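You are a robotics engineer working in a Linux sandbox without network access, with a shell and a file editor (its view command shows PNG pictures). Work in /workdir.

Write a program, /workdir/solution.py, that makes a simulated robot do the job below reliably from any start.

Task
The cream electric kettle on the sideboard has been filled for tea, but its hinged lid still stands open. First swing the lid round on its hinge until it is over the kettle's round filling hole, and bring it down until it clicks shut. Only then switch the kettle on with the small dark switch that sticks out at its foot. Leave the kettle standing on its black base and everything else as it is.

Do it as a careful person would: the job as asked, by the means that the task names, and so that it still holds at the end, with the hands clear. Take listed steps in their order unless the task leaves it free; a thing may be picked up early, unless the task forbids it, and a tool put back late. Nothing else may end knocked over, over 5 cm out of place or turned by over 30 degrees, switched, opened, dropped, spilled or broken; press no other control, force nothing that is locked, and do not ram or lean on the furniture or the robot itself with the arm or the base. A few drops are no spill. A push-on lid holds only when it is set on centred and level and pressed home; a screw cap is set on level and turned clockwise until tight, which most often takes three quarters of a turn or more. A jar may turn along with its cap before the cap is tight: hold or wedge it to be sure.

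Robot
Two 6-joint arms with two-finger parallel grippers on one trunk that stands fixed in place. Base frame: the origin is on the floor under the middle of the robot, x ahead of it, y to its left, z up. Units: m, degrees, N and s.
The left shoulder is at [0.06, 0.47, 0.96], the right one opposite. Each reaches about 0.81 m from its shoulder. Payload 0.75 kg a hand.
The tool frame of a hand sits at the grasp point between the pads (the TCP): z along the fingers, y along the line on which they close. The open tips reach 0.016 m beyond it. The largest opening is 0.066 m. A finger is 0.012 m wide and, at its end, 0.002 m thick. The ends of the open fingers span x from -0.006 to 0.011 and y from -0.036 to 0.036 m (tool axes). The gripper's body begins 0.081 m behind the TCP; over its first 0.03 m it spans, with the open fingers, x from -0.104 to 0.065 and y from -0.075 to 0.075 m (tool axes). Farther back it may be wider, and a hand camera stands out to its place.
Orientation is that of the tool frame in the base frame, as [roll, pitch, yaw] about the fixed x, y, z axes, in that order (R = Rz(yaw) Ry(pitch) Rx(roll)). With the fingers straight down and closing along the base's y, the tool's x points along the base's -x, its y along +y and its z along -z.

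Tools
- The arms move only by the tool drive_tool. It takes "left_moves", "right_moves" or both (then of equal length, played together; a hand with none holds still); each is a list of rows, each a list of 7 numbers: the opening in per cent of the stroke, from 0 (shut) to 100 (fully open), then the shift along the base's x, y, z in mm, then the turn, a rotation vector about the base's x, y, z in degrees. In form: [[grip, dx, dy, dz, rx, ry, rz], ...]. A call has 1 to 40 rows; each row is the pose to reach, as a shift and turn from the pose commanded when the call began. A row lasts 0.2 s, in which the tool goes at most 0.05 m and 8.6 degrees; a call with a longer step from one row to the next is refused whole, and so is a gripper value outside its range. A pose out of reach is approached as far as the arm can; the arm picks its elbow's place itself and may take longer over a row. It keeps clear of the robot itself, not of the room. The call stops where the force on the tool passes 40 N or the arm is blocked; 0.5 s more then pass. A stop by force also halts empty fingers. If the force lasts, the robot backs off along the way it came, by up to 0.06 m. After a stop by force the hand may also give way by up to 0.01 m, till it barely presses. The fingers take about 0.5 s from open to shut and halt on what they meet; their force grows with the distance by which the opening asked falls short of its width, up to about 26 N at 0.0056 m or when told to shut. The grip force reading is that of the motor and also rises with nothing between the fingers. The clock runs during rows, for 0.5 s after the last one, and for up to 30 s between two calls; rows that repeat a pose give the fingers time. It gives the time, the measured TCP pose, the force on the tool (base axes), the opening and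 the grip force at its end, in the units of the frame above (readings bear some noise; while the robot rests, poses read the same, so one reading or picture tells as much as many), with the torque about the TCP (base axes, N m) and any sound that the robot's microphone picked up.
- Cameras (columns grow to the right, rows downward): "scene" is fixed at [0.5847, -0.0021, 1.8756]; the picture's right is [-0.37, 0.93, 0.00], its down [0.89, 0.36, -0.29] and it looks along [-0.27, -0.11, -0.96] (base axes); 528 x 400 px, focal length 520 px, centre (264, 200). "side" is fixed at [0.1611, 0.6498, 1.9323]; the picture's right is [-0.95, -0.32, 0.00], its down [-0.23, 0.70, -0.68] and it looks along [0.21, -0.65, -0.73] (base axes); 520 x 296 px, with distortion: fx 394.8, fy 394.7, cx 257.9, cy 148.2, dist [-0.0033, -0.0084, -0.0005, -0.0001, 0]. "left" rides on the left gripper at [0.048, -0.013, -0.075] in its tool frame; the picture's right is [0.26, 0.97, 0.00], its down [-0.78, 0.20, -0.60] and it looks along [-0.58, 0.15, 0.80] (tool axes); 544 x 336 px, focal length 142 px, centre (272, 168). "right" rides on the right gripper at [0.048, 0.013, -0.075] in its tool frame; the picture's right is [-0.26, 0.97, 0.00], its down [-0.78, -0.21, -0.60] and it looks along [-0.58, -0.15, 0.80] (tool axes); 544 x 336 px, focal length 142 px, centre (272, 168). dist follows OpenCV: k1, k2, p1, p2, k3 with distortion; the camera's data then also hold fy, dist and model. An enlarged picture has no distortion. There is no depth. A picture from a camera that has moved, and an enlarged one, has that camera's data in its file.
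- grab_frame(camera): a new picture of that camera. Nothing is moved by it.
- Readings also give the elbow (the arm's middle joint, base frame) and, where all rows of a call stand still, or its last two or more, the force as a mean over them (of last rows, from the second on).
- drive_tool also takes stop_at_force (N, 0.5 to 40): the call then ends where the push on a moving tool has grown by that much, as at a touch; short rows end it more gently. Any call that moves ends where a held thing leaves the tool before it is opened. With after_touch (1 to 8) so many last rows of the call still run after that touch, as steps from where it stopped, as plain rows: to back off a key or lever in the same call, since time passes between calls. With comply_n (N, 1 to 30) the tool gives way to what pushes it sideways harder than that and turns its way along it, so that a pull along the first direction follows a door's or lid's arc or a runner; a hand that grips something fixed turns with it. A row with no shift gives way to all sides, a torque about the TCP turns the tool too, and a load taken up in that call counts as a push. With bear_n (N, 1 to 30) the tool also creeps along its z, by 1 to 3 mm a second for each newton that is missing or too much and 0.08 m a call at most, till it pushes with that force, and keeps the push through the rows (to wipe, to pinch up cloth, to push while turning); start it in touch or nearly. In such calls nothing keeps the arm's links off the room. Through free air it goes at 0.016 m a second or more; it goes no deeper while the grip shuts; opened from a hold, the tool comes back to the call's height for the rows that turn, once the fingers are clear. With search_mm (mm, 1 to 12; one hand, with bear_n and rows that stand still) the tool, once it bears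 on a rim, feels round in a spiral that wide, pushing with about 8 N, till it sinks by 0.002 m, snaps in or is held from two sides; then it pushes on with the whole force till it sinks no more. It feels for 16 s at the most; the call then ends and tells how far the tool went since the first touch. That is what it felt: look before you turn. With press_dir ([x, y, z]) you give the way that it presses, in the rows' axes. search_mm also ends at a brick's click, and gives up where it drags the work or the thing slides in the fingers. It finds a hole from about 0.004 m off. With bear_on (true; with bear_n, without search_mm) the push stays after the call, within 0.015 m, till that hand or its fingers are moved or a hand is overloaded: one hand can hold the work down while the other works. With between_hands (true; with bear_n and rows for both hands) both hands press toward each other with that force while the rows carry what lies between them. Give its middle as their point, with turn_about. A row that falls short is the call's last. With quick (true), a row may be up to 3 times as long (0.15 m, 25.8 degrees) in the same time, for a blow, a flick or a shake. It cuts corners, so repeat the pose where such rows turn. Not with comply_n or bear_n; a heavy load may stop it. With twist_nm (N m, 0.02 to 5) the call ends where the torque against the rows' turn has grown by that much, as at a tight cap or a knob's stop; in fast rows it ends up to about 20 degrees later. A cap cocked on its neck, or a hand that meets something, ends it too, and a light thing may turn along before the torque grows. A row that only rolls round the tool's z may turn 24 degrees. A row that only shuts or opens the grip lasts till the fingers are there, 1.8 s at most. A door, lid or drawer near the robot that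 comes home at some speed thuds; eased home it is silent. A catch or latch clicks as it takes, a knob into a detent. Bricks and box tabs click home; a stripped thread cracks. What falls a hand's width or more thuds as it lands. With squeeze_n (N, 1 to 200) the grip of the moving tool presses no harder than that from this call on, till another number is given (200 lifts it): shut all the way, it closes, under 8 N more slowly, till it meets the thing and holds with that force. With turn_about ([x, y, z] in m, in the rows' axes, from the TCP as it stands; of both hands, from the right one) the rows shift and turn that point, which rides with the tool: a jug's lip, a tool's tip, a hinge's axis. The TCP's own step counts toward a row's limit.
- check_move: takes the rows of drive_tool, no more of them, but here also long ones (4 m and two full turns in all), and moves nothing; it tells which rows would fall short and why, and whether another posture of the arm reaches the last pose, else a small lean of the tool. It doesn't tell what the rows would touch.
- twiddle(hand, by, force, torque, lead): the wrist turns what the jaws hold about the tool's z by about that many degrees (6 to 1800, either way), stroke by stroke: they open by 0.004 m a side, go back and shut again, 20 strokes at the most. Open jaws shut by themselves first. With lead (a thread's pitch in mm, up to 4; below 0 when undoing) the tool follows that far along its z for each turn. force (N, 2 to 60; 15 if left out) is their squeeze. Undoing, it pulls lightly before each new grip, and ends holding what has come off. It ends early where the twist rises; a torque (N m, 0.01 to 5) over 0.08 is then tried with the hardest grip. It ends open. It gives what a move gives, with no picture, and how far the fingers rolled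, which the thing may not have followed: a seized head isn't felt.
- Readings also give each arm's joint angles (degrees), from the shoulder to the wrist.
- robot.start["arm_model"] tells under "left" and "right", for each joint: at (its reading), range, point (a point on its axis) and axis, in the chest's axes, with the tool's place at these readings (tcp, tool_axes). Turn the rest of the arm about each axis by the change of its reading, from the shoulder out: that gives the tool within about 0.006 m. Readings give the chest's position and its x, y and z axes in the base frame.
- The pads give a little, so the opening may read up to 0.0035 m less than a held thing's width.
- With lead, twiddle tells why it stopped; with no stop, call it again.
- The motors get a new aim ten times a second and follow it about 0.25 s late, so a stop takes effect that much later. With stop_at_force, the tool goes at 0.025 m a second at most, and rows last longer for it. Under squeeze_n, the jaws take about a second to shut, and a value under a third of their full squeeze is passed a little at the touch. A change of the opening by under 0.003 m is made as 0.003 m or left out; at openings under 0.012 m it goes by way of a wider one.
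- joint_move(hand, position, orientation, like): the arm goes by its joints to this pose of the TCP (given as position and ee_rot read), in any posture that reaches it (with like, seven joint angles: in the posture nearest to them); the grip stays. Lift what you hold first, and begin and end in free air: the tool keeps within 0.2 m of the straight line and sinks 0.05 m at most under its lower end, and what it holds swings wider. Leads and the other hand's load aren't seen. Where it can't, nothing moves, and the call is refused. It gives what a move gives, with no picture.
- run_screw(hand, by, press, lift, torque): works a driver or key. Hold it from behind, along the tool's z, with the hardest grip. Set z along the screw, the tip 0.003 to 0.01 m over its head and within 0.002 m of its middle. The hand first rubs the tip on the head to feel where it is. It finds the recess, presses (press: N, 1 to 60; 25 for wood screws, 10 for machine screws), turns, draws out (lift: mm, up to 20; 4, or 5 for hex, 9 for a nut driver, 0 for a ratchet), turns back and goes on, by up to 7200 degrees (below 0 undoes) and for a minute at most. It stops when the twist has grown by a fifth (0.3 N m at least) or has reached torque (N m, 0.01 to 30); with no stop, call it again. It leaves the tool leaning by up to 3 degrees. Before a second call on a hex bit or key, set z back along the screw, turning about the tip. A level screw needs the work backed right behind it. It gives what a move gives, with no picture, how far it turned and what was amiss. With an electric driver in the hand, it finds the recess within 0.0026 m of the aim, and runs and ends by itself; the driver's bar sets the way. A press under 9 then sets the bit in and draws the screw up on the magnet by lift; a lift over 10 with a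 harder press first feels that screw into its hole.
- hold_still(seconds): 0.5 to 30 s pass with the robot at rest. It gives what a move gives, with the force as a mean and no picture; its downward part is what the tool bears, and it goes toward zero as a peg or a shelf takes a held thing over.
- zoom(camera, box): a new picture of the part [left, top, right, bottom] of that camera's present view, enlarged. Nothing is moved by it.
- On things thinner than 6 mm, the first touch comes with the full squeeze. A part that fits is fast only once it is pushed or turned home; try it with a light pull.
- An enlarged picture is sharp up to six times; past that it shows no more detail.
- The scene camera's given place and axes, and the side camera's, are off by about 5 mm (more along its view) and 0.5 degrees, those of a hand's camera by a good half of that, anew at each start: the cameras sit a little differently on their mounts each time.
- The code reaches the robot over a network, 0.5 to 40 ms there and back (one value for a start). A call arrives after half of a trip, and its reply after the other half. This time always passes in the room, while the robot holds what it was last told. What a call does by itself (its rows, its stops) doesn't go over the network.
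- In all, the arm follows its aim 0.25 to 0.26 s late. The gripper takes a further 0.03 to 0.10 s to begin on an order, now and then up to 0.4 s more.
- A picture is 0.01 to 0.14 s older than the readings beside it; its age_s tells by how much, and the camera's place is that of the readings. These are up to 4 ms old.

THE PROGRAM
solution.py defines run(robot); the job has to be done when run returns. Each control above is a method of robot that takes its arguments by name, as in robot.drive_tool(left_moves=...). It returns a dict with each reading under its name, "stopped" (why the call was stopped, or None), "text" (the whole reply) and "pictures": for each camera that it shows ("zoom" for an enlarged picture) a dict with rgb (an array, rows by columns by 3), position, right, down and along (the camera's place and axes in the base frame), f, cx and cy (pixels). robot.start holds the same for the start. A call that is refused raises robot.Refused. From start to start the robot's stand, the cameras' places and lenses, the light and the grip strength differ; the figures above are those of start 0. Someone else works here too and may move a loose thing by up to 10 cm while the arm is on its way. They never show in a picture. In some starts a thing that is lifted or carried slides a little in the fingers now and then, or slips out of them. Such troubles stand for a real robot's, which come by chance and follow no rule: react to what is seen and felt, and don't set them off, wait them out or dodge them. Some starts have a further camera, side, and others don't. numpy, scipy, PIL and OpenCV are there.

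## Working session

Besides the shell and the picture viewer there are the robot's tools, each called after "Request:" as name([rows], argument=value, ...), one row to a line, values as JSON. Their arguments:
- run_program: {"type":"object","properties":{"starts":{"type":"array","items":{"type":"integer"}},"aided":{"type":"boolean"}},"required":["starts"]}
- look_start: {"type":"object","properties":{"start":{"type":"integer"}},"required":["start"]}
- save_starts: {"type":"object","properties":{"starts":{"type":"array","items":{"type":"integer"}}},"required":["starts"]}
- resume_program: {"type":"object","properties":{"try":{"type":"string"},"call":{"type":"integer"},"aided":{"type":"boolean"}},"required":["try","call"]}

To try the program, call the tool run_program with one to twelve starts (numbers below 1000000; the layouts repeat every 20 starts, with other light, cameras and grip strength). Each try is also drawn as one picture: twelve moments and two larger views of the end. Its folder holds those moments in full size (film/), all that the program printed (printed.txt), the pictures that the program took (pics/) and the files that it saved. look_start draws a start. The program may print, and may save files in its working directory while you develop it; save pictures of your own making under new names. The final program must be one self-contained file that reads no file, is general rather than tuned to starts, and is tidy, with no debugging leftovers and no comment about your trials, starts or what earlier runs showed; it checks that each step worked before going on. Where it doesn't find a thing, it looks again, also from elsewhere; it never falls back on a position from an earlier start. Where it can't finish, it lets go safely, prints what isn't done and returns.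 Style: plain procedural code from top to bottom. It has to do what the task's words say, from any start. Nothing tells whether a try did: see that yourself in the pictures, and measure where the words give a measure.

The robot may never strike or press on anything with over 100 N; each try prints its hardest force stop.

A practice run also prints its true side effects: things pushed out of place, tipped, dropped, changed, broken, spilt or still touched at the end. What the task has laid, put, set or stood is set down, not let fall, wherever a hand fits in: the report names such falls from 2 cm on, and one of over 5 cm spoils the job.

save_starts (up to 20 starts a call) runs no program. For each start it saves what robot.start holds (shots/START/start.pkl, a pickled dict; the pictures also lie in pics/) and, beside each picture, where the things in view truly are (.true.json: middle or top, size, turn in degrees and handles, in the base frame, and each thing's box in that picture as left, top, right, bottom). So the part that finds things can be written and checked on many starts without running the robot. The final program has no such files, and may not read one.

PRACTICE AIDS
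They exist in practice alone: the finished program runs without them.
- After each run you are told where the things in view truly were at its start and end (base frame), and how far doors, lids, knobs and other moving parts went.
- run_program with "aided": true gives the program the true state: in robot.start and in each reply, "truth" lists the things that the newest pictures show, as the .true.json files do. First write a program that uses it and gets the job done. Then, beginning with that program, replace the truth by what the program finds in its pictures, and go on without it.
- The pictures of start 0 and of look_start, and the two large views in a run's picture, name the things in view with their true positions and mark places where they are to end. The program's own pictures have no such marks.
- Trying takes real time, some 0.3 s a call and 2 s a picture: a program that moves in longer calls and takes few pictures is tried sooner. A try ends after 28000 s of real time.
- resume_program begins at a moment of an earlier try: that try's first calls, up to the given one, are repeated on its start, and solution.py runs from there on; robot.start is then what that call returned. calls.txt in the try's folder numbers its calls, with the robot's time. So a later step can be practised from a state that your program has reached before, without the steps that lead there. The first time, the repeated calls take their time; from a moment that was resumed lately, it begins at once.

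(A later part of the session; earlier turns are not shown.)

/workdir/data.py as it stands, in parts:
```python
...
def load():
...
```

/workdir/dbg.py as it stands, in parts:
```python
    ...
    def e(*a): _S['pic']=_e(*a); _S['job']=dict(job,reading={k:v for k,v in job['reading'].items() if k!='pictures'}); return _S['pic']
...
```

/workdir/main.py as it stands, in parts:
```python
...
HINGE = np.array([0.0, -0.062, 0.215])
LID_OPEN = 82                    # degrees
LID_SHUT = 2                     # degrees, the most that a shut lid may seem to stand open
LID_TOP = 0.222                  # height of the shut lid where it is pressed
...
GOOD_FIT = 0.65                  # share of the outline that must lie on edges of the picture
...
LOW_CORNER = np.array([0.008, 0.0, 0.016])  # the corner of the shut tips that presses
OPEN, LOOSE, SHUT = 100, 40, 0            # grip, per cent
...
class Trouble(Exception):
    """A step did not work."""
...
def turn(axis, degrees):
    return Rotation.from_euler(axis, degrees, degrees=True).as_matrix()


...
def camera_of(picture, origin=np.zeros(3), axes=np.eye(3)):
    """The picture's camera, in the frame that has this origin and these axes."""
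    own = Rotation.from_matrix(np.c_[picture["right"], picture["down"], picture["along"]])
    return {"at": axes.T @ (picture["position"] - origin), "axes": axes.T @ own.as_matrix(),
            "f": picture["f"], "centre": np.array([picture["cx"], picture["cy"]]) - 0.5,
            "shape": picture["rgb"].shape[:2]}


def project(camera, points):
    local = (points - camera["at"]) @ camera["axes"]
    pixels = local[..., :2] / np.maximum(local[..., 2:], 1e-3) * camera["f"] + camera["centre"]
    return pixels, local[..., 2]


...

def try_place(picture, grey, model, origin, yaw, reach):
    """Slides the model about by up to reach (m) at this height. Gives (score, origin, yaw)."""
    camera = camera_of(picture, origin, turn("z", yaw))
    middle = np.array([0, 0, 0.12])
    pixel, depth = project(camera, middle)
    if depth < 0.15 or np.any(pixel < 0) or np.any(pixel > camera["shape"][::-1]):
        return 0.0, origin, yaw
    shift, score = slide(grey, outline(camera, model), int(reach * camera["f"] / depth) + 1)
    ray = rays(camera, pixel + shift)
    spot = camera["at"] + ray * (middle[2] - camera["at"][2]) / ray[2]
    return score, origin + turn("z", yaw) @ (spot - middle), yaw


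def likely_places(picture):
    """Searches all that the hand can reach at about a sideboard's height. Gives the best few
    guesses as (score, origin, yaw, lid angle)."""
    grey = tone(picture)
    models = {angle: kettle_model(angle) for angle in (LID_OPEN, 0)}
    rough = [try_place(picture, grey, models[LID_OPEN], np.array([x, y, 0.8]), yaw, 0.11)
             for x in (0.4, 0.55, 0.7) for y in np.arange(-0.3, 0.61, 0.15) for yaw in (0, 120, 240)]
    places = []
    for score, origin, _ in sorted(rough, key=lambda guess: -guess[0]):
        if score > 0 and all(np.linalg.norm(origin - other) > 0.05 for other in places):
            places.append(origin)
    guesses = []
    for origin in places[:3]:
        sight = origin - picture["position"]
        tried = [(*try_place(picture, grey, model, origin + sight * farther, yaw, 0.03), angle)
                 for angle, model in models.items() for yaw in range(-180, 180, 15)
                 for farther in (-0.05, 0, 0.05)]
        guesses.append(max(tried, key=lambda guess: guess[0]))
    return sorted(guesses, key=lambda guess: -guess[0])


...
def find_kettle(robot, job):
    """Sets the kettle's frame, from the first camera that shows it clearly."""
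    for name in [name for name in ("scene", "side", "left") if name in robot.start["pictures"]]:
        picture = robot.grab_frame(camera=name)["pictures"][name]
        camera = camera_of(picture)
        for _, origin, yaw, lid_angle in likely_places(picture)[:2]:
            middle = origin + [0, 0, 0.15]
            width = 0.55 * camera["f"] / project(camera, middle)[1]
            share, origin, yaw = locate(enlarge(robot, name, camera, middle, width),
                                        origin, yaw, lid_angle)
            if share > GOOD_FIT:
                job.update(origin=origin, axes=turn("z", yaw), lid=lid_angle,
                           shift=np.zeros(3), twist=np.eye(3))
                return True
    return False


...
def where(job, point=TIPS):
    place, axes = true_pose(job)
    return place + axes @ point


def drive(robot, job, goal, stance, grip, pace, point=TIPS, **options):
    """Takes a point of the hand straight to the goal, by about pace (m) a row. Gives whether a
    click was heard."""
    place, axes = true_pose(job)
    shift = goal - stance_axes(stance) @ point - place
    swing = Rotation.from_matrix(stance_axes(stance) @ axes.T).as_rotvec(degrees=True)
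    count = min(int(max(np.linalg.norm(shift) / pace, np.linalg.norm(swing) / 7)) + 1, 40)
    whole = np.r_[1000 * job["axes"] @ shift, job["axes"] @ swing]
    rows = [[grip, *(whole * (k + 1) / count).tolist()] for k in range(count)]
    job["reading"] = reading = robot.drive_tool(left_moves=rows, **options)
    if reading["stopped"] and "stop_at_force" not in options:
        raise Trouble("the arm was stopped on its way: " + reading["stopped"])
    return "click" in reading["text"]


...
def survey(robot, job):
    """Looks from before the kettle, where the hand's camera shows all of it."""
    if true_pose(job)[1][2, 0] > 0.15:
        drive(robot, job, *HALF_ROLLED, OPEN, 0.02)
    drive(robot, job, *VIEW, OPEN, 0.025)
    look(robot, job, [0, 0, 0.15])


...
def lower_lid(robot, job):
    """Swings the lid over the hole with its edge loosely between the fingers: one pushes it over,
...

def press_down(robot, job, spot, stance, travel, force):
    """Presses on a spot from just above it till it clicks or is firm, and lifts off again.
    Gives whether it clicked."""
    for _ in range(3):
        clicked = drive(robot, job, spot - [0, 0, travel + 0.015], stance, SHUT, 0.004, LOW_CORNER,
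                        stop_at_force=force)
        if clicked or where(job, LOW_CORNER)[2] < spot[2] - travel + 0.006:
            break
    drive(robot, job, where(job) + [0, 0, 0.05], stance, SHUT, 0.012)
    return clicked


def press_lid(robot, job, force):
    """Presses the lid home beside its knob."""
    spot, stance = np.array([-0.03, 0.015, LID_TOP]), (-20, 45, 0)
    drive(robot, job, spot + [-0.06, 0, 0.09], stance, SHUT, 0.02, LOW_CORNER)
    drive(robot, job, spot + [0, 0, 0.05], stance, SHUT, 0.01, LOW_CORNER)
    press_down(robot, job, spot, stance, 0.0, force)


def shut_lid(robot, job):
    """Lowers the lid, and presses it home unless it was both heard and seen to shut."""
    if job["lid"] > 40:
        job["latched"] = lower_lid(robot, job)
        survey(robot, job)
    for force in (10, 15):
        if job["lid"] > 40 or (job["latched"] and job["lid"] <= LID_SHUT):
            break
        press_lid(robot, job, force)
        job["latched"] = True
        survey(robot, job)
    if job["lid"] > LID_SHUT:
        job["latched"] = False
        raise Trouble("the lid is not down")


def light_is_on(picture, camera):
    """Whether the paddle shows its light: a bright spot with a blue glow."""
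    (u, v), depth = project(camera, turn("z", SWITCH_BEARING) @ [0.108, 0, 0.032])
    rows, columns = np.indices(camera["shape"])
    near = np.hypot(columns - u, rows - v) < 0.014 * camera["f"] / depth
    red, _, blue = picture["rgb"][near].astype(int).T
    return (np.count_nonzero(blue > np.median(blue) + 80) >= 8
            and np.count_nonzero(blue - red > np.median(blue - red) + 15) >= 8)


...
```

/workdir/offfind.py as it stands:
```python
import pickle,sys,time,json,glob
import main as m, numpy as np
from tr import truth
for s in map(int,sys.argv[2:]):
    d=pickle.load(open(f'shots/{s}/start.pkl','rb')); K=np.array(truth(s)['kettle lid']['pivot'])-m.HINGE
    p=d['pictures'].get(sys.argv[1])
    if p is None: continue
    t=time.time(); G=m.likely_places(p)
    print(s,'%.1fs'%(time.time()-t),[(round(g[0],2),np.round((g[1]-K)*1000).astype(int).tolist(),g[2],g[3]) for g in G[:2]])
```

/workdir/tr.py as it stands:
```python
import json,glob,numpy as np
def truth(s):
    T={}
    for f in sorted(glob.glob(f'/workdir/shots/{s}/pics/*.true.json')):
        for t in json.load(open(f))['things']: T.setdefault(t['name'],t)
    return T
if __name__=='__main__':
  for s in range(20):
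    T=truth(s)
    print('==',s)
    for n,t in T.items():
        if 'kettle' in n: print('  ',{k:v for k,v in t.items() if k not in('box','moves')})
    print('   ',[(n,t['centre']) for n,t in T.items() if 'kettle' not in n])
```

```bash
cd /workdir && for s in 100 102; do echo == $s; cut -c1-120 runs/012_start$s/trace.txt | head -22; done; grep -A3 -B1 'Injected' runs/012_start10[5]/trace.txt | cut -c1-150;  grep -B2 -A3 'Injected' runs/012_start106/trace.txt | cut -c1-150; export OMP_NUM_THREADS=1;  python3 offfind.py left 100 101 102 103 104 105
```

```text
== 100
find True 0.66 [522 103 793] yaw 116.9 0 5.9s
  6.8 go [-210 -20 350] err [351 240 38] F [-11 18 -19] [(82.0, [0.521, 0.055, 1.072])]
      look 0.73 lid 0 shift [0 -4 5] twist [1 0 0] tips [141 216 393]
  8.9 go [-90 15 312] err [232 204 80] F [-6 10 -9] [(82.0, [0.521, 0.055, 1.072])]
  9.8 go [-30 15 272] err [166 198 114] F [-8 10 -8] [(82.0, [0.521, 0.055, 1.072])]
 10.7 go [-30 15 207] err [164 197 176] F [5 -7 4] [(82.0, [0.521, 0.055, 1.072])] stopped in row 2 (left hand): the for
 11.6 go [-30 15 207] err [163 197 174] F [5 -9 9] [(82.0, [0.521, 0.055, 1.072])] stopped in row 1 (left hand): the for
 12.7 go [-30 15 207] err [162 193 174] F [6 -11 11] [(82.0, [0.521, 0.055, 1.072])] stopped in row 2 (left hand): the f
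 13.5 go [130 202 431] err [1 -1 -50] F [7 -12 11] [(82.0, [0.521, 0.055, 1.072])]
 14.2 go [-210 -20 350] err [341 220 32] F [-9 17 -18] [(82.0, [0.521, 0.055, 1.072])]
      look 0.80 lid 0 shift [-6 1 3] twist [-0 -1 -1] tips [126 204 380]
 16.2 go [-170 -65 160] err [286 260 211] F [-2 2 1] [(82.0, [0.521, 0.055, 1.072])]
      look 0.89 lid 0 shift [-11 1 -11] twist [0 0 3] tips [111 195 357]
 18.3 go [-98 -57 100] err [195 239 236] F [-10 13 -9] [(82.0, [0.521, 0.055, 1.072])]
      look 0.87 lid 0 shift [-12 3 -11] twist [-1 -0 2] tips [96 178 336]
 20.7 go [-98 -57 70] err [176 218 237] F [-4 5 -1] [(82.0, [0.521, 0.055, 1.072])]
      look 0.76 lid 4 shift [-3 -0 -11] twist [-1 -0 0] tips [87 151 308]
 22.7 go [-98 -57 15] err [183 214 286] F [11 -16 11] [(82.0, [0.521, 0.055, 1.072])] stopped in row 1 (left hand): the 
 23.7 go [-98 -57 15] err [182 212 282] F [11 -17 12] [(82.0, [0.521, 0.055, 1.072])] stopped in row 1 (left hand): the 
 24.6 go [-98 -57 15] err [182 212 285] F [-0 1 -1] [(82.0, [0.521, 0.055, 1.072])] stopped in row 1 (left hand): the fo
 25.3 go [85 149 351] err [-0 -0 -50] F [3 -4 4] [(82.0, [0.521, 0.055, 1.072])]
 26.0 go [-170 -65 160] err [254 212 138] F [7 -11 10] [(82.0, [0.521, 0.055, 1.072])]
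== 102
find True 0.67 [589 82 797] yaw 110.0 0 5.8s
  6.6 go [-210 -20 350] err [367 311 36] F [-12 20 -22] [(82.0, [0.571, 0.005, 1.072])]
      look 0.74 lid 0 shift [12 16 9] twist [-0 2 1] tips [168 307 395]
  8.5 go [-90 15 312] err [256 292 79] F [-12 19 -18] [(82.0, [0.571, 0.005, 1.072])]
  9.4 go [-30 15 272] err [190 284 114] F [-13 20 -22] [(82.0, [0.571, 0.005, 1.072])]
 10.6 go [-30 15 207] err [186 279 173] F [11 -17 17] [(82.0, [0.571, 0.005, 1.072])] stopped in row 2 (left hand): the 
 11.9 go [-30 15 207] err [186 276 173] F [-5 8 -9] [(82.0, [0.571, 0.005, 1.072])] stopped in row 3 (left hand): the fo
 13.0 go [-30 15 207] err [185 275 170] F [10 -17 17] [(82.0, [0.571, 0.005, 1.072])] stopped in row 2 (left hand): the 
 13.7 go [154 283 428] err [0 -0 -50] F [10 -17 16] [(82.0, [0.571, 0.005, 1.072])]
 14.4 go [-210 -20 350] err [363 302 28] F [7 -14 13] [(82.0, [0.571, 0.005, 1.072])]
      look 0.82 lid 0 shift [13 19 8] twist [-2 -1 -2] tips [155 284 377]
 15.9 go [-170 -65 160] err [322 344 215] F [-12 21 -21] [(82.0, [0.571, 0.005, 1.072])]
      look 0.00 lid 0 shift [13 19 8] twist [-2 -1 -2] tips [152 279 375]
Drawing back: the kettle is not where the hand's camera should show it
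find False 0.16 [589 82 797] yaw 110.0 0 7.2s
 26.3 go [280 300 1200] err [1 1 3] F [4 -6 12] [(82.0, [0.571, 0.005, 1.072])]
find True 0.76 [599 61 801] yaw 3.4 82 7.2s
 36.6 go [-210 -20 350] err [-2 3 -3] F [-7 22 -14] [(82.0, [0.571, 0.005, 1.072])]
      look 0.92 lid 82 shift [19 -6 3] twist [2 1 1] tips [-194 -22 350]
 41.1 go [-180 -20 310] err [-0 -6 -16] F [4 -14 -0] [(82.0, [0.571, 0.005, 1.072])]
 44.0 go [-160 -51 292] err [-3 6 13] F [-5 12 -1] [(82.0, [0.571, 0.005, 1.072])]
 45.5 go [-100 -51 292] err [-1 1 -3] F [-10 16 -1] [(82.0, [0.571, 0.005, 1.072])]
      look 0.88 lid 0 shift [8 21 -16] twist [-2 3 6] tips [-89 -60 81]
Injected missswitch
 51.5 go [-128 -57 15] err [1 2 1] F [1 -2 4] [(-0.0, [0.571, 0.105, 1.015])]
 53.0 go [-122 -55 70] err [-3 6 -28] F [-0 1 -9] [(-0.0, [0.571, 0.105, 1.015])]
 54.9 go [-170 -65 160] err [4 -4 1] F [1 -0 -7] [(-0.0, [0.571, 0.105, 1.015])]
find True 0.97 [560 65 799] yaw -0.1 82 6.2s
Injected moved
  9.6 go [-210 -20 350] err [-1 2 -5] F [-6 11 -6] [(82.0, [0.571, 0.005, 1.072])]
      look 0.60 lid 82 shift [0 0 0] twist [0 0 0] tips [-211 -18 345]
Drawing back: the kettle is not where the hand's camera should show it
100 5.2s [(0.66, [11, -4, -24], 105, 0), (0.26, [236, -12, 24], 105, 0)]
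101 5.2s [(0.7, [29, 22, 0], 105, 0), (0.26, [-39, 266, 0], -165, 82)]
102 5.4s [(0.73, [34, 23, -24], 105, 0), (0.24, [-47, 306, 0], -60, 0)]
103 5.2s [(0.69, [12, 20, -24], 105, 0), (0.23, [-25, 305, -24], -75, 0)]
104 5.1s [(0.5, [9, -23, -24], 90, 0), (0.27, [230, 394, 24], -150, 82)]
105 5.1s [(0.59, [31, -20, 0], 90, 0), (0.33, [16, 278, -24], 150, 0)]
```

```bash
cd /workdir && python3 - <<'EOF'
s=open('main.py').read()
def rep(a,b):
    global s
    assert s.count(a)==1,a
    s=s.replace(a,b)
rep('''    """Searches all that the hand can reach at about a sideboard's height. Gives the best few
    guesses as (score, origin, yaw, lid angle)."""''','''    """Searches all that the hand can reach at about a sideboard's height, for a kettle with its
    switch on the robot's side. Gives the best few guesses as (score, origin, yaw, lid angle)."""''')
rep('''             for x in (0.4, 0.55, 0.7) for y in np.arange(-0.3, 0.61, 0.15) for yaw in (0, 120, 240)]''',
'''             for x in (0.4, 0.55, 0.7) for y in np.arange(-0.3, 0.61, 0.15) for yaw in (-30, 0, 30)]''')
rep("for yaw in range(-180, 180, 15)","for yaw in range(-45, 46, 15)")
rep('''def try_place(picture''','''def in_view(camera, point):
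    pixel, depth = project(camera, point)
    return depth > 0.1 and np.all(pixel > 0) and np.all(pixel < camera["shape"][::-1])


def try_place(picture''')
rep('''    pixel, depth = project(camera, middle)
    if depth < 0.15 or np.any(pixel < 0) or np.any(pixel > camera["shape"][::-1]):
        return 0.0, origin, yaw
''','''    if not in_view(camera, middle):
        return 0.0, origin, yaw
    pixel, depth = project(camera, middle)
''')
rep('''    """Sets the kettle's frame, from the first camera that shows it clearly."""''','''    """Sets the kettle's frame, from the first camera that shows it clearly, lid and all."""''')
rep('''            if share > GOOD_FIT:
                job.update(origin''','''            if share > GOOD_FIT and in_view(camera_of(picture, origin, turn("z", yaw)), HINGE):
                job.update(origin''')
rep('''    if reading["stopped"] and "stop_at_force" not in options:
        raise Trouble("the arm was stopped on its way: " + reading["stopped"])
''','''    if "stop_at_force" not in options:
        if reading["stopped"]:
            raise Trouble("the arm was stopped on its way: " + reading["stopped"])
        if np.linalg.norm(where(job, point) - goal) > 0.05:
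            raise Trouble("the hand did not get where it was sent")
''')
a=s.index('def press_down'); b=s.index('def light_is_on')
s=s[:a]+'''def press_down(robot, job, spot, stance, travel, force):
    """Presses on a spot from just above it, and lifts off again. Gives whether it clicked or
    stood firm at the end of its travel."""
    for _ in range(3):
        clicked = drive(robot, job, spot - [0, 0, travel + 0.015], stance, SHUT, 0.004, LOW_CORNER,
                        stop_at_force=force)
        to_go = where(job, LOW_CORNER)[2] - (spot[2] - travel)
        if clicked or to_go < 0.008:
            break
    drive(robot, job, where(job) + [0, 0, 0.05], stance, SHUT, 0.012)
    return clicked or abs(to_go) < 0.008


def press_lid(robot, job, force):
    """Presses the lid beside its knob. Gives whether it went home."""
    spot, stance = np.array([-0.03, 0.015, LID_TOP]), (-20, 45, 0)
    drive(robot, job, spot + [-0.06, 0, 0.09], stance, SHUT, 0.02, LOW_CORNER)
    drive(robot, job, spot + [0, 0, 0.05], stance, SHUT, 0.01, LOW_CORNER)
    return press_down(robot, job, spot, stance, 0.0, force)


def shut_lid(robot, job):
    """Lowers the lid, and presses it home unless it was both heard and seen to shut."""
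    if job["lid"] > 40:
        job["latched"] = lower_lid(robot, job)
        survey(robot, job)
    for force in (10, 15):
        if job["lid"] > 40 or (job["latched"] and job["lid"] <= LID_SHUT):
            break
        job["latched"] = press_lid(robot, job, force)
        survey(robot, job)
    job["latched"] = job["latched"] and job["lid"] <= LID_SHUT
    if not job["latched"]:
        raise Trouble("the lid is not shut")


'''+s[b:]
rep('LID_SHUT = 2 ','LID_SHUT = 4 ')
open('main.py','w').write(s)
EOF
export OMP_NUM_THREADS=1 OPENBLAS_NUM_THREADS=1
(python3 offfind.py scene $(seq 0 19) $(seq 100 109) > /tmp/a.txt &  python3 offfind.py scene $(seq 110 119) $(seq 220 239) > /tmp/b.txt; wait; cat /tmp/a.txt /tmp/b.txt | awk '{print $1,$2,$3,$4,$5,$6,$7,$8}' | paste - - -)
python3 - <<'EOF'
import glob,numpy as np,collections
from tr import truth
C=collections.Counter()
for d in glob.glob('shots/*'):
    T=truth(int(d[6:])); p=np.array(T['kettle lid']['pivot'])
    C[(tuple(np.round(p,3)),tuple(np.round(np.array(T['kettle switch']['centre'])-p,3)) if 'kettle switch' in T else None,str(T['kettle lid'].get('size')),T['kettle lid']['now'])]+=1
for k,v in C.items(): print(v,str(k).replace('np.float64',''))
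EOF
cat main.py dbg.py fault.py > solution.py
```

```text
0 2.0s [(0.75, [2, -7, 0], 0, 82),	1 2.0s [(0.75, [-7, 10, 0], 0, 82),	2 1.5s [(0.76, [2, 4, 0], 0, 82),
3 2.2s [(0.73, [5, 2, 0], 0, 82),	4 2.2s [(0.75, [-4, 10, 0], 0, 82),	5 2.0s [(0.73, [-6, 8, 0], 0, 82),
6 2.2s [(0.67, [-2, 5, 0], 0, 82),	7 2.2s [(0.74, [2, -2, 0], 0, 82),	8 2.1s [(0.76, [3, 1, 0], 0, 82),
9 2.1s [(0.73, [-7, 4, 0], 0, 82),	10 1.4s [(0.71, [12, -2, 0], 0, 82),	11 1.8s [(0.73, [4, 2, 0], 0, 82),
12 2.2s [(0.75, [1, 1, 0], 0, 82),	13 2.0s [(0.72, [-14, -5, 0], 0, 82),	14 2.2s [(0.68, [0, -4, 0], 0, 82),
15 1.9s [(0.74, [-8, 4, 0], 0, 82),	16 2.3s [(0.74, [-1, 7, 0], 0, 82),	17 2.1s [(0.69, [11, -8, 0], 0, 82),
18 2.1s [(0.78, [-9, -2, 0], 0, 82),	19 2.2s [(0.72, [-5, -14, 0], 0, 82),	100 2.3s [(0.77, [0, -1, 0], 0, 82),
101 2.1s [(0.77, [-16, -4, 0], 0, 82),	102 1.5s [(0.77, [-2, 6, 0], 0, 82),	103 2.2s [(0.75, [-1, 1, 0], 0, 82),
104 2.3s [(0.77, [-6, -8, 0], 0, 82),	105 2.5s [(0.72, [-8, -1, 0], 0, 82),	106 2.2s [(0.71, [-7, 9, 0], 0, 82),
107 2.2s [(0.74, [3, 5, 0], 0, 82),	108 2.1s [(0.73, [-8, -11, 0], 0, 82),	109 2.1s [(0.76, [-3, 10, 0], 0, 82),
110 2.3s [(0.74, [-8, 2, 0], 0, 82),	111 2.3s [(0.73, [6, -2, 0], 0, 82),	112 2.3s [(0.76, [0, 9, 0], 0, 82),
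113 1.8s [(0.77, [-4, 1, 0], 0, 82),	114 2.2s [(0.72, [-3, -11, 0], 0, 82),	115 2.0s [(0.73, [-9, 8, 0], 0, 82),
116 2.2s [(0.75, [-2, 8, 0], 0, 82),	117 2.2s [(0.76, [10, -5, 0], 0, 82),	118 2.2s [(0.72, [1, 4, 0], 0, 82),
119 2.2s [(0.7, [-3, 2, 0], 0, 82),	220 2.1s [(0.75, [-4, 6, 0], 0, 82),	221 1.7s [(0.75, [0, -1, 0], 0, 82),
222 2.1s [(0.73, [-7, 0, 0], 0, 82),	223 2.2s [(0.72, [8, 4, 0], 0, 82),	224 2.1s [(0.73, [-1, -4, 0], 0, 82),
225 2.1s [(0.75, [-7, -5, 0], 0, 82),	226 2.2s [(0.75, [8, 15, 0], 0, 82),	227 2.2s [(0.74, [11, 3, 0], 0, 82),
228 2.2s [(0.77, [-6, -7, 0], 0, 82),	229 1.8s [(0.75, [-2, 4, 0], 0, 82),	230 1.8s [(0.75, [-8, 0, 0], 0, 82),
231 2.2s [(0.71, [14, -6, 0], 0, 82),	232 2.3s [(0.72, [-4, -5, 0], 0, 82),	233 2.2s [(0.73, [3, -2, 0], 0, 82),
234 2.4s [(0.72, [6, 2, 0], 0, 82),	235 2.2s [(0.73, [-13, -7, 0], 0, 82),	236 1.6s [(0.76, [-17, -3, 0], 0, 82),
237 2.1s [(0.72, [-7, 1, 0], 0, 82),	238 2.2s [(0.73, [3, -5, 0], 0, 82),	239 2.1s [(0.72, [9, 4, 0], 0, 82),
21 (((0.52), (-0.004), (1.015)), ((-0.097), (0.007), (-0.177)), 'None', 82.0)
12 (((0.52), (0.046), (1.015)), ((-0.097), (0.007), (-0.177)), 'None', 82.0)
15 (((0.57), (-0.004), (1.015)), ((-0.097), (0.007), (-0.177)), 'None', 82.0)
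12 (((0.57), (0.046), (1.015)), ((-0.097), (0.007), (-0.177)), 'None', 82.0)
```

Request:
run_program(starts=[100,102,103,105], aided=true)

```text
start 100: the program ran to its end; ended at 54 s after 33 calls; force stops 0; side effects: none; picture: runs/013_start100/film.png
truly, at the start (base frame, m): kettle lid middle [0.521, 0.055, 1.072], turned to 82.0 degrees (shut 0.0, open 82.0); kettle switch middle [0.423, 0.053, 0.838], turned to 0.0 degrees (shut 0.0, open 14.0); kettle middle [0.52, 0.077, 0.914], turned -90.0 degrees; table lamp middle [0.55, -0.27, 1.01], turned -90.0 degrees
truly, at the end (base frame, m): kettle lid middle [0.521, 0.104, 1.015], turned to -0.0 degrees (shut 0.0, open 82.0); kettle switch middle [0.425, 0.053, 0.829], turned to 14.0 degrees (shut 0.0, open 14.0); kettle middle [0.52, 0.076, 0.914], turned -90.0 degrees; table lamp middle [0.55, -0.27, 1.01], turned -90.0 degrees; kettle base middle [0.52, 0.108, 0.811], turned -90.0 degrees; mug middle [0.42, 0.35, 0.847], turned -70.0 degrees
truly, parts that move: kettle lid turns from 0 (shut) to 82 (open) degrees: 82 at the start, -0 to 82 on the way, -0 at the end; kettle switch turns from 0 (shut) to 14 (open) degrees: 0 at the start, 0 to 14 on the way, 14 at the end; top sideboard drawer slides from 0 (shut) to 308 (open) mm: 0 at the start, 0 to 0 on the way, 0 at the end
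fault blind
The lid is shut and the kettle is on.

start 102: the program ran to its end; ended at 58 s after 39 calls; force stops 0; side effects: none; picture: runs/013_start102/film.png
truly, at the start (base frame, m): kettle lid middle [0.571, 0.005, 1.072], turned to 82.0 degrees (shut 0.0, open 82.0); kettle switch middle [0.473, 0.003, 0.838], turned to 0.0 degrees (shut 0.0, open 14.0); table lamp switch middle [0.516, -0.32, 0.892], slid to -0.0 (shut 0.0, open 0.002); table lamp middle [0.6, -0.32, 1.01], turned -90.0 degrees; mug middle [0.47, 0.3, 0.847], turned -70.0 degrees
truly, at the end (base frame, m): kettle lid middle [0.571, 0.055, 1.015], turned to -0.0 degrees (shut 0.0, open 82.0); kettle switch middle [0.474, 0.003, 0.829], turned to 14.0 degrees (shut 0.0, open 14.0); kettle middle [0.57, 0.027, 0.914], turned -90.0 degrees; table lamp switch middle [0.516, -0.32, 0.892], slid to -0.0 (shut 0.0, open 0.002); kettle base middle [0.57, 0.058, 0.811], turned -90.0 degrees; table lamp middle [0.6, -0.32, 1.01], turned -90.0 degrees; mug middle [0.47, 0.3, 0.847], turned -70.0 degrees
truly, parts that move: kettle lid turns from 0 (shut) to 82 (open) degrees: 82 at the start, -0 to 82 on the way, -0 at the end; kettle switch turns from 0 (shut) to 14 (open) degrees: 0 at the start, 0 to 14 on the way, 14 at the end; table lamp switch slides from 0 (shut) to 2 (open) mm: -0 at the start, -0 to -0 on the way, -0 at the end; top sideboard drawer slides from 0 (shut) to 308 (open) mm: 0 at the start, 0 to 0 on the way, 0 at the end
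fault blind
The lid is shut and the kettle is on.

start 103: the program ran to its end; ended at 66 s after 37 calls; force stops 0; side effects: none; picture: runs/013_start103/film.png
truly, at the start (base frame, m): kettle lid middle [0.521, 0.005, 1.072], turned to 82.0 degrees (shut 0.0, open 82.0); kettle switch middle [0.423, 0.003, 0.838], turned to 0.0 degrees (shut 0.0, open 14.0); table lamp switch middle [0.466, -0.32, 0.892], slid to -0.0 (shut 0.0, open 0.002); table lamp middle [0.55, -0.32, 1.01], turned -90.0 degrees; kettle middle [0.52, 0.027, 0.914], turned -90.0 degrees; mug middle [0.42, 0.3, 0.847], turned -70.0 degrees
truly, at the end (base frame, m): kettle lid middle [0.521, 0.054, 1.015], turned to -0.0 degrees (shut 0.0, open 82.0); kettle switch middle [0.425, 0.003, 0.829], turned to 14.0 degrees (shut 0.0, open 14.0); table lamp switch middle [0.466, -0.32, 0.892], slid to -0.0 (shut 0.0, open 0.002); kettle middle [0.52, 0.026, 0.914], turned -90.0 degrees; table lamp middle [0.55, -0.32, 1.01], turned -90.0 degrees; kettle base middle [0.52, 0.058, 0.811], turned -90.0 degrees; mug middle [0.42, 0.3, 0.847], turned -70.0 degrees
truly, parts that move: kettle lid turns from 0 (shut) to 82 (open) degrees: 82 at the start, -0 to 82 on the way, -0 at the end; kettle switch turns from 0 (shut) to 14 (open) degrees: 0 at the start, 0 to 14 on the way, 14 at the end; table lamp switch slides from 0 (shut) to 2 (open) mm: -0 at the start, -0 to -0 on the way, -0 at the end; top sideboard drawer slides from 0 (shut) to 308 (open) mm: 0 at the start, 0 to 0 on the way, 0 at the end
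fault noclick
Injected noclick
The lid is shut and the kettle is on.

start 105: the program ran to its end; ended at 68 s after 39 calls; force stops 0; side effects: none; picture: runs/013_start105/film.png
truly, at the start (base frame, m): kettle lid middle [0.571, 0.055, 1.072], turned to 82.0 degrees (shut 0.0, open 82.0); kettle switch middle [0.473, 0.053, 0.838], turned to 0.0 degrees (shut 0.0, open 14.0); table lamp switch middle [0.516, -0.27, 0.892], slid to -0.0 (shut 0.0, open 0.002); mug middle [0.47, 0.35, 0.847], turned -70.0 degrees; kettle middle [0.57, 0.077, 0.914], turned -90.0 degrees
truly, at the end (base frame, m): kettle lid middle [0.571, 0.104, 1.015], turned to -0.0 degrees (shut 0.0, open 82.0); kettle switch middle [0.475, 0.053, 0.829], turned to 14.0 degrees (shut 0.0, open 14.0); kettle middle [0.57, 0.076, 0.914], turned -90.0 degrees; table lamp switch middle [0.516, -0.27, 0.892], slid to -0.0 (shut 0.0, open 0.002); kettle base middle [0.57, 0.108, 0.811], turned -90.0 degrees; mug middle [0.47, 0.35, 0.847], turned -70.0 degrees
truly, parts that move: kettle lid turns from 0 (shut) to 82 (open) degrees: 82 at the start, -0 to 82 on the way, -0 at the end; kettle switch turns from 0 (shut) to 14 (open) degrees: 0 at the start, 0 to 14 on the way, 14 at the end; table lamp switch slides from 0 (shut) to 2 (open) mm: -0 at the start, -0 to -0 on the way, -0 at the end; top sideboard drawer slides from 0 (shut) to 308 (open) mm: 0 at the start, 0 to 0 on the way, 0 at the end
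fault missswitch
Injected missswitch
The lid is shut and the kettle is on.
```

```bash
cd /workdir && cat main.py dbg.py > solution.py && cat > stats.py <<'EOF'
import sys,glob,pickle,re,numpy as np
for d in sorted(sum([glob.glob('runs/'+a) for a in sys.argv[1:]],[])):
    log=pickle.load(open(d+'/log.pkl','rb')); D=[x for k,x in log if k=='drive']; L=[x for k,x in log if k=='look']
    tr=open(d+'/trace.txt').read()
    errs=[np.linalg.norm(list(map(int,e.split()))) for e in re.findall(r'err \[([^\]]*)\]',tr)]
    sh=[np.array(list(map(int,e.split()))) for e in re.findall(r'shift \[([^\]]*)\]',tr)]; tw=[np.linalg.norm(list(map(int,e.split()))) for e in re.findall(r'twist \[([^\]]*)\]',tr)]
    snd=[(i,l[7:]) for i,x in enumerate(D) for l in x['text'].split('\n') if l.startswith('heard')]
    oth=[l[:50] for x in D for l in x['text'].split('\n') if not l.startswith(('left','right','chest','time','heard','stopped in row'))]
    print(d[5:],tr.split()[2],'F %.0f'%max(np.linalg.norm(x['left_force']) for x in D),'err %.0f'%max(errs),'share %.2f'%min(x['share'] for x in L),'lid',[x['lid'] for x in L],'shift %.0f dshift %s tw %.0f'%(max(map(np.linalg.norm,sh)),sh[1]-sh[0],max(tw)),snd,len(D),oth)
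EOF
python3 stats.py '009_*'
```

```text
009_start1 0.93 F 20 err 19 share 0.84 lid [83, 83, 0, 0, 0, 0, 0, 0] shift 24 dshift [11  5  4] tw 5 [(10, 'click'), (17, 'click')] 21 []
009_start3 0.95 F 25 err 19 share 0.86 lid [82, 82, 0, 0, 0, 0, 0, 0] shift 10 dshift [ 6 10  2] tw 4 [(10, 'click'), (17, 'click')] 21 []
009_start4 0.96 F 21 err 19 share 0.83 lid [82, 82, 0, 0, 0, 0, 0, 1] shift 17 dshift [ -4 -10  -1] tw 3 [(10, 'click'), (17, 'click')] 21 []
009_start5 0.95 F 20 err 20 share 0.85 lid [82, 82, 0, 0, 0, 0, 0, 0] shift 37 dshift [17  6  9] tw 8 [(10, 'click'), (17, 'click')] 21 []
009_start6 0.90 F 22 err 21 share 0.86 lid [82, 82, 1, 1, 1, 1, 1, 0] shift 20 dshift [5 5 2] tw 5 [(10, 'click'), (17, 'click')] 21 []
009_start9 0.93 F 21 err 20 share 0.88 lid [82, 82, 0, 0, 0, 0, 0, 1] shift 21 dshift [10  5  5] tw 2 [(10, 'click'), (17, 'click')] 21 []
```

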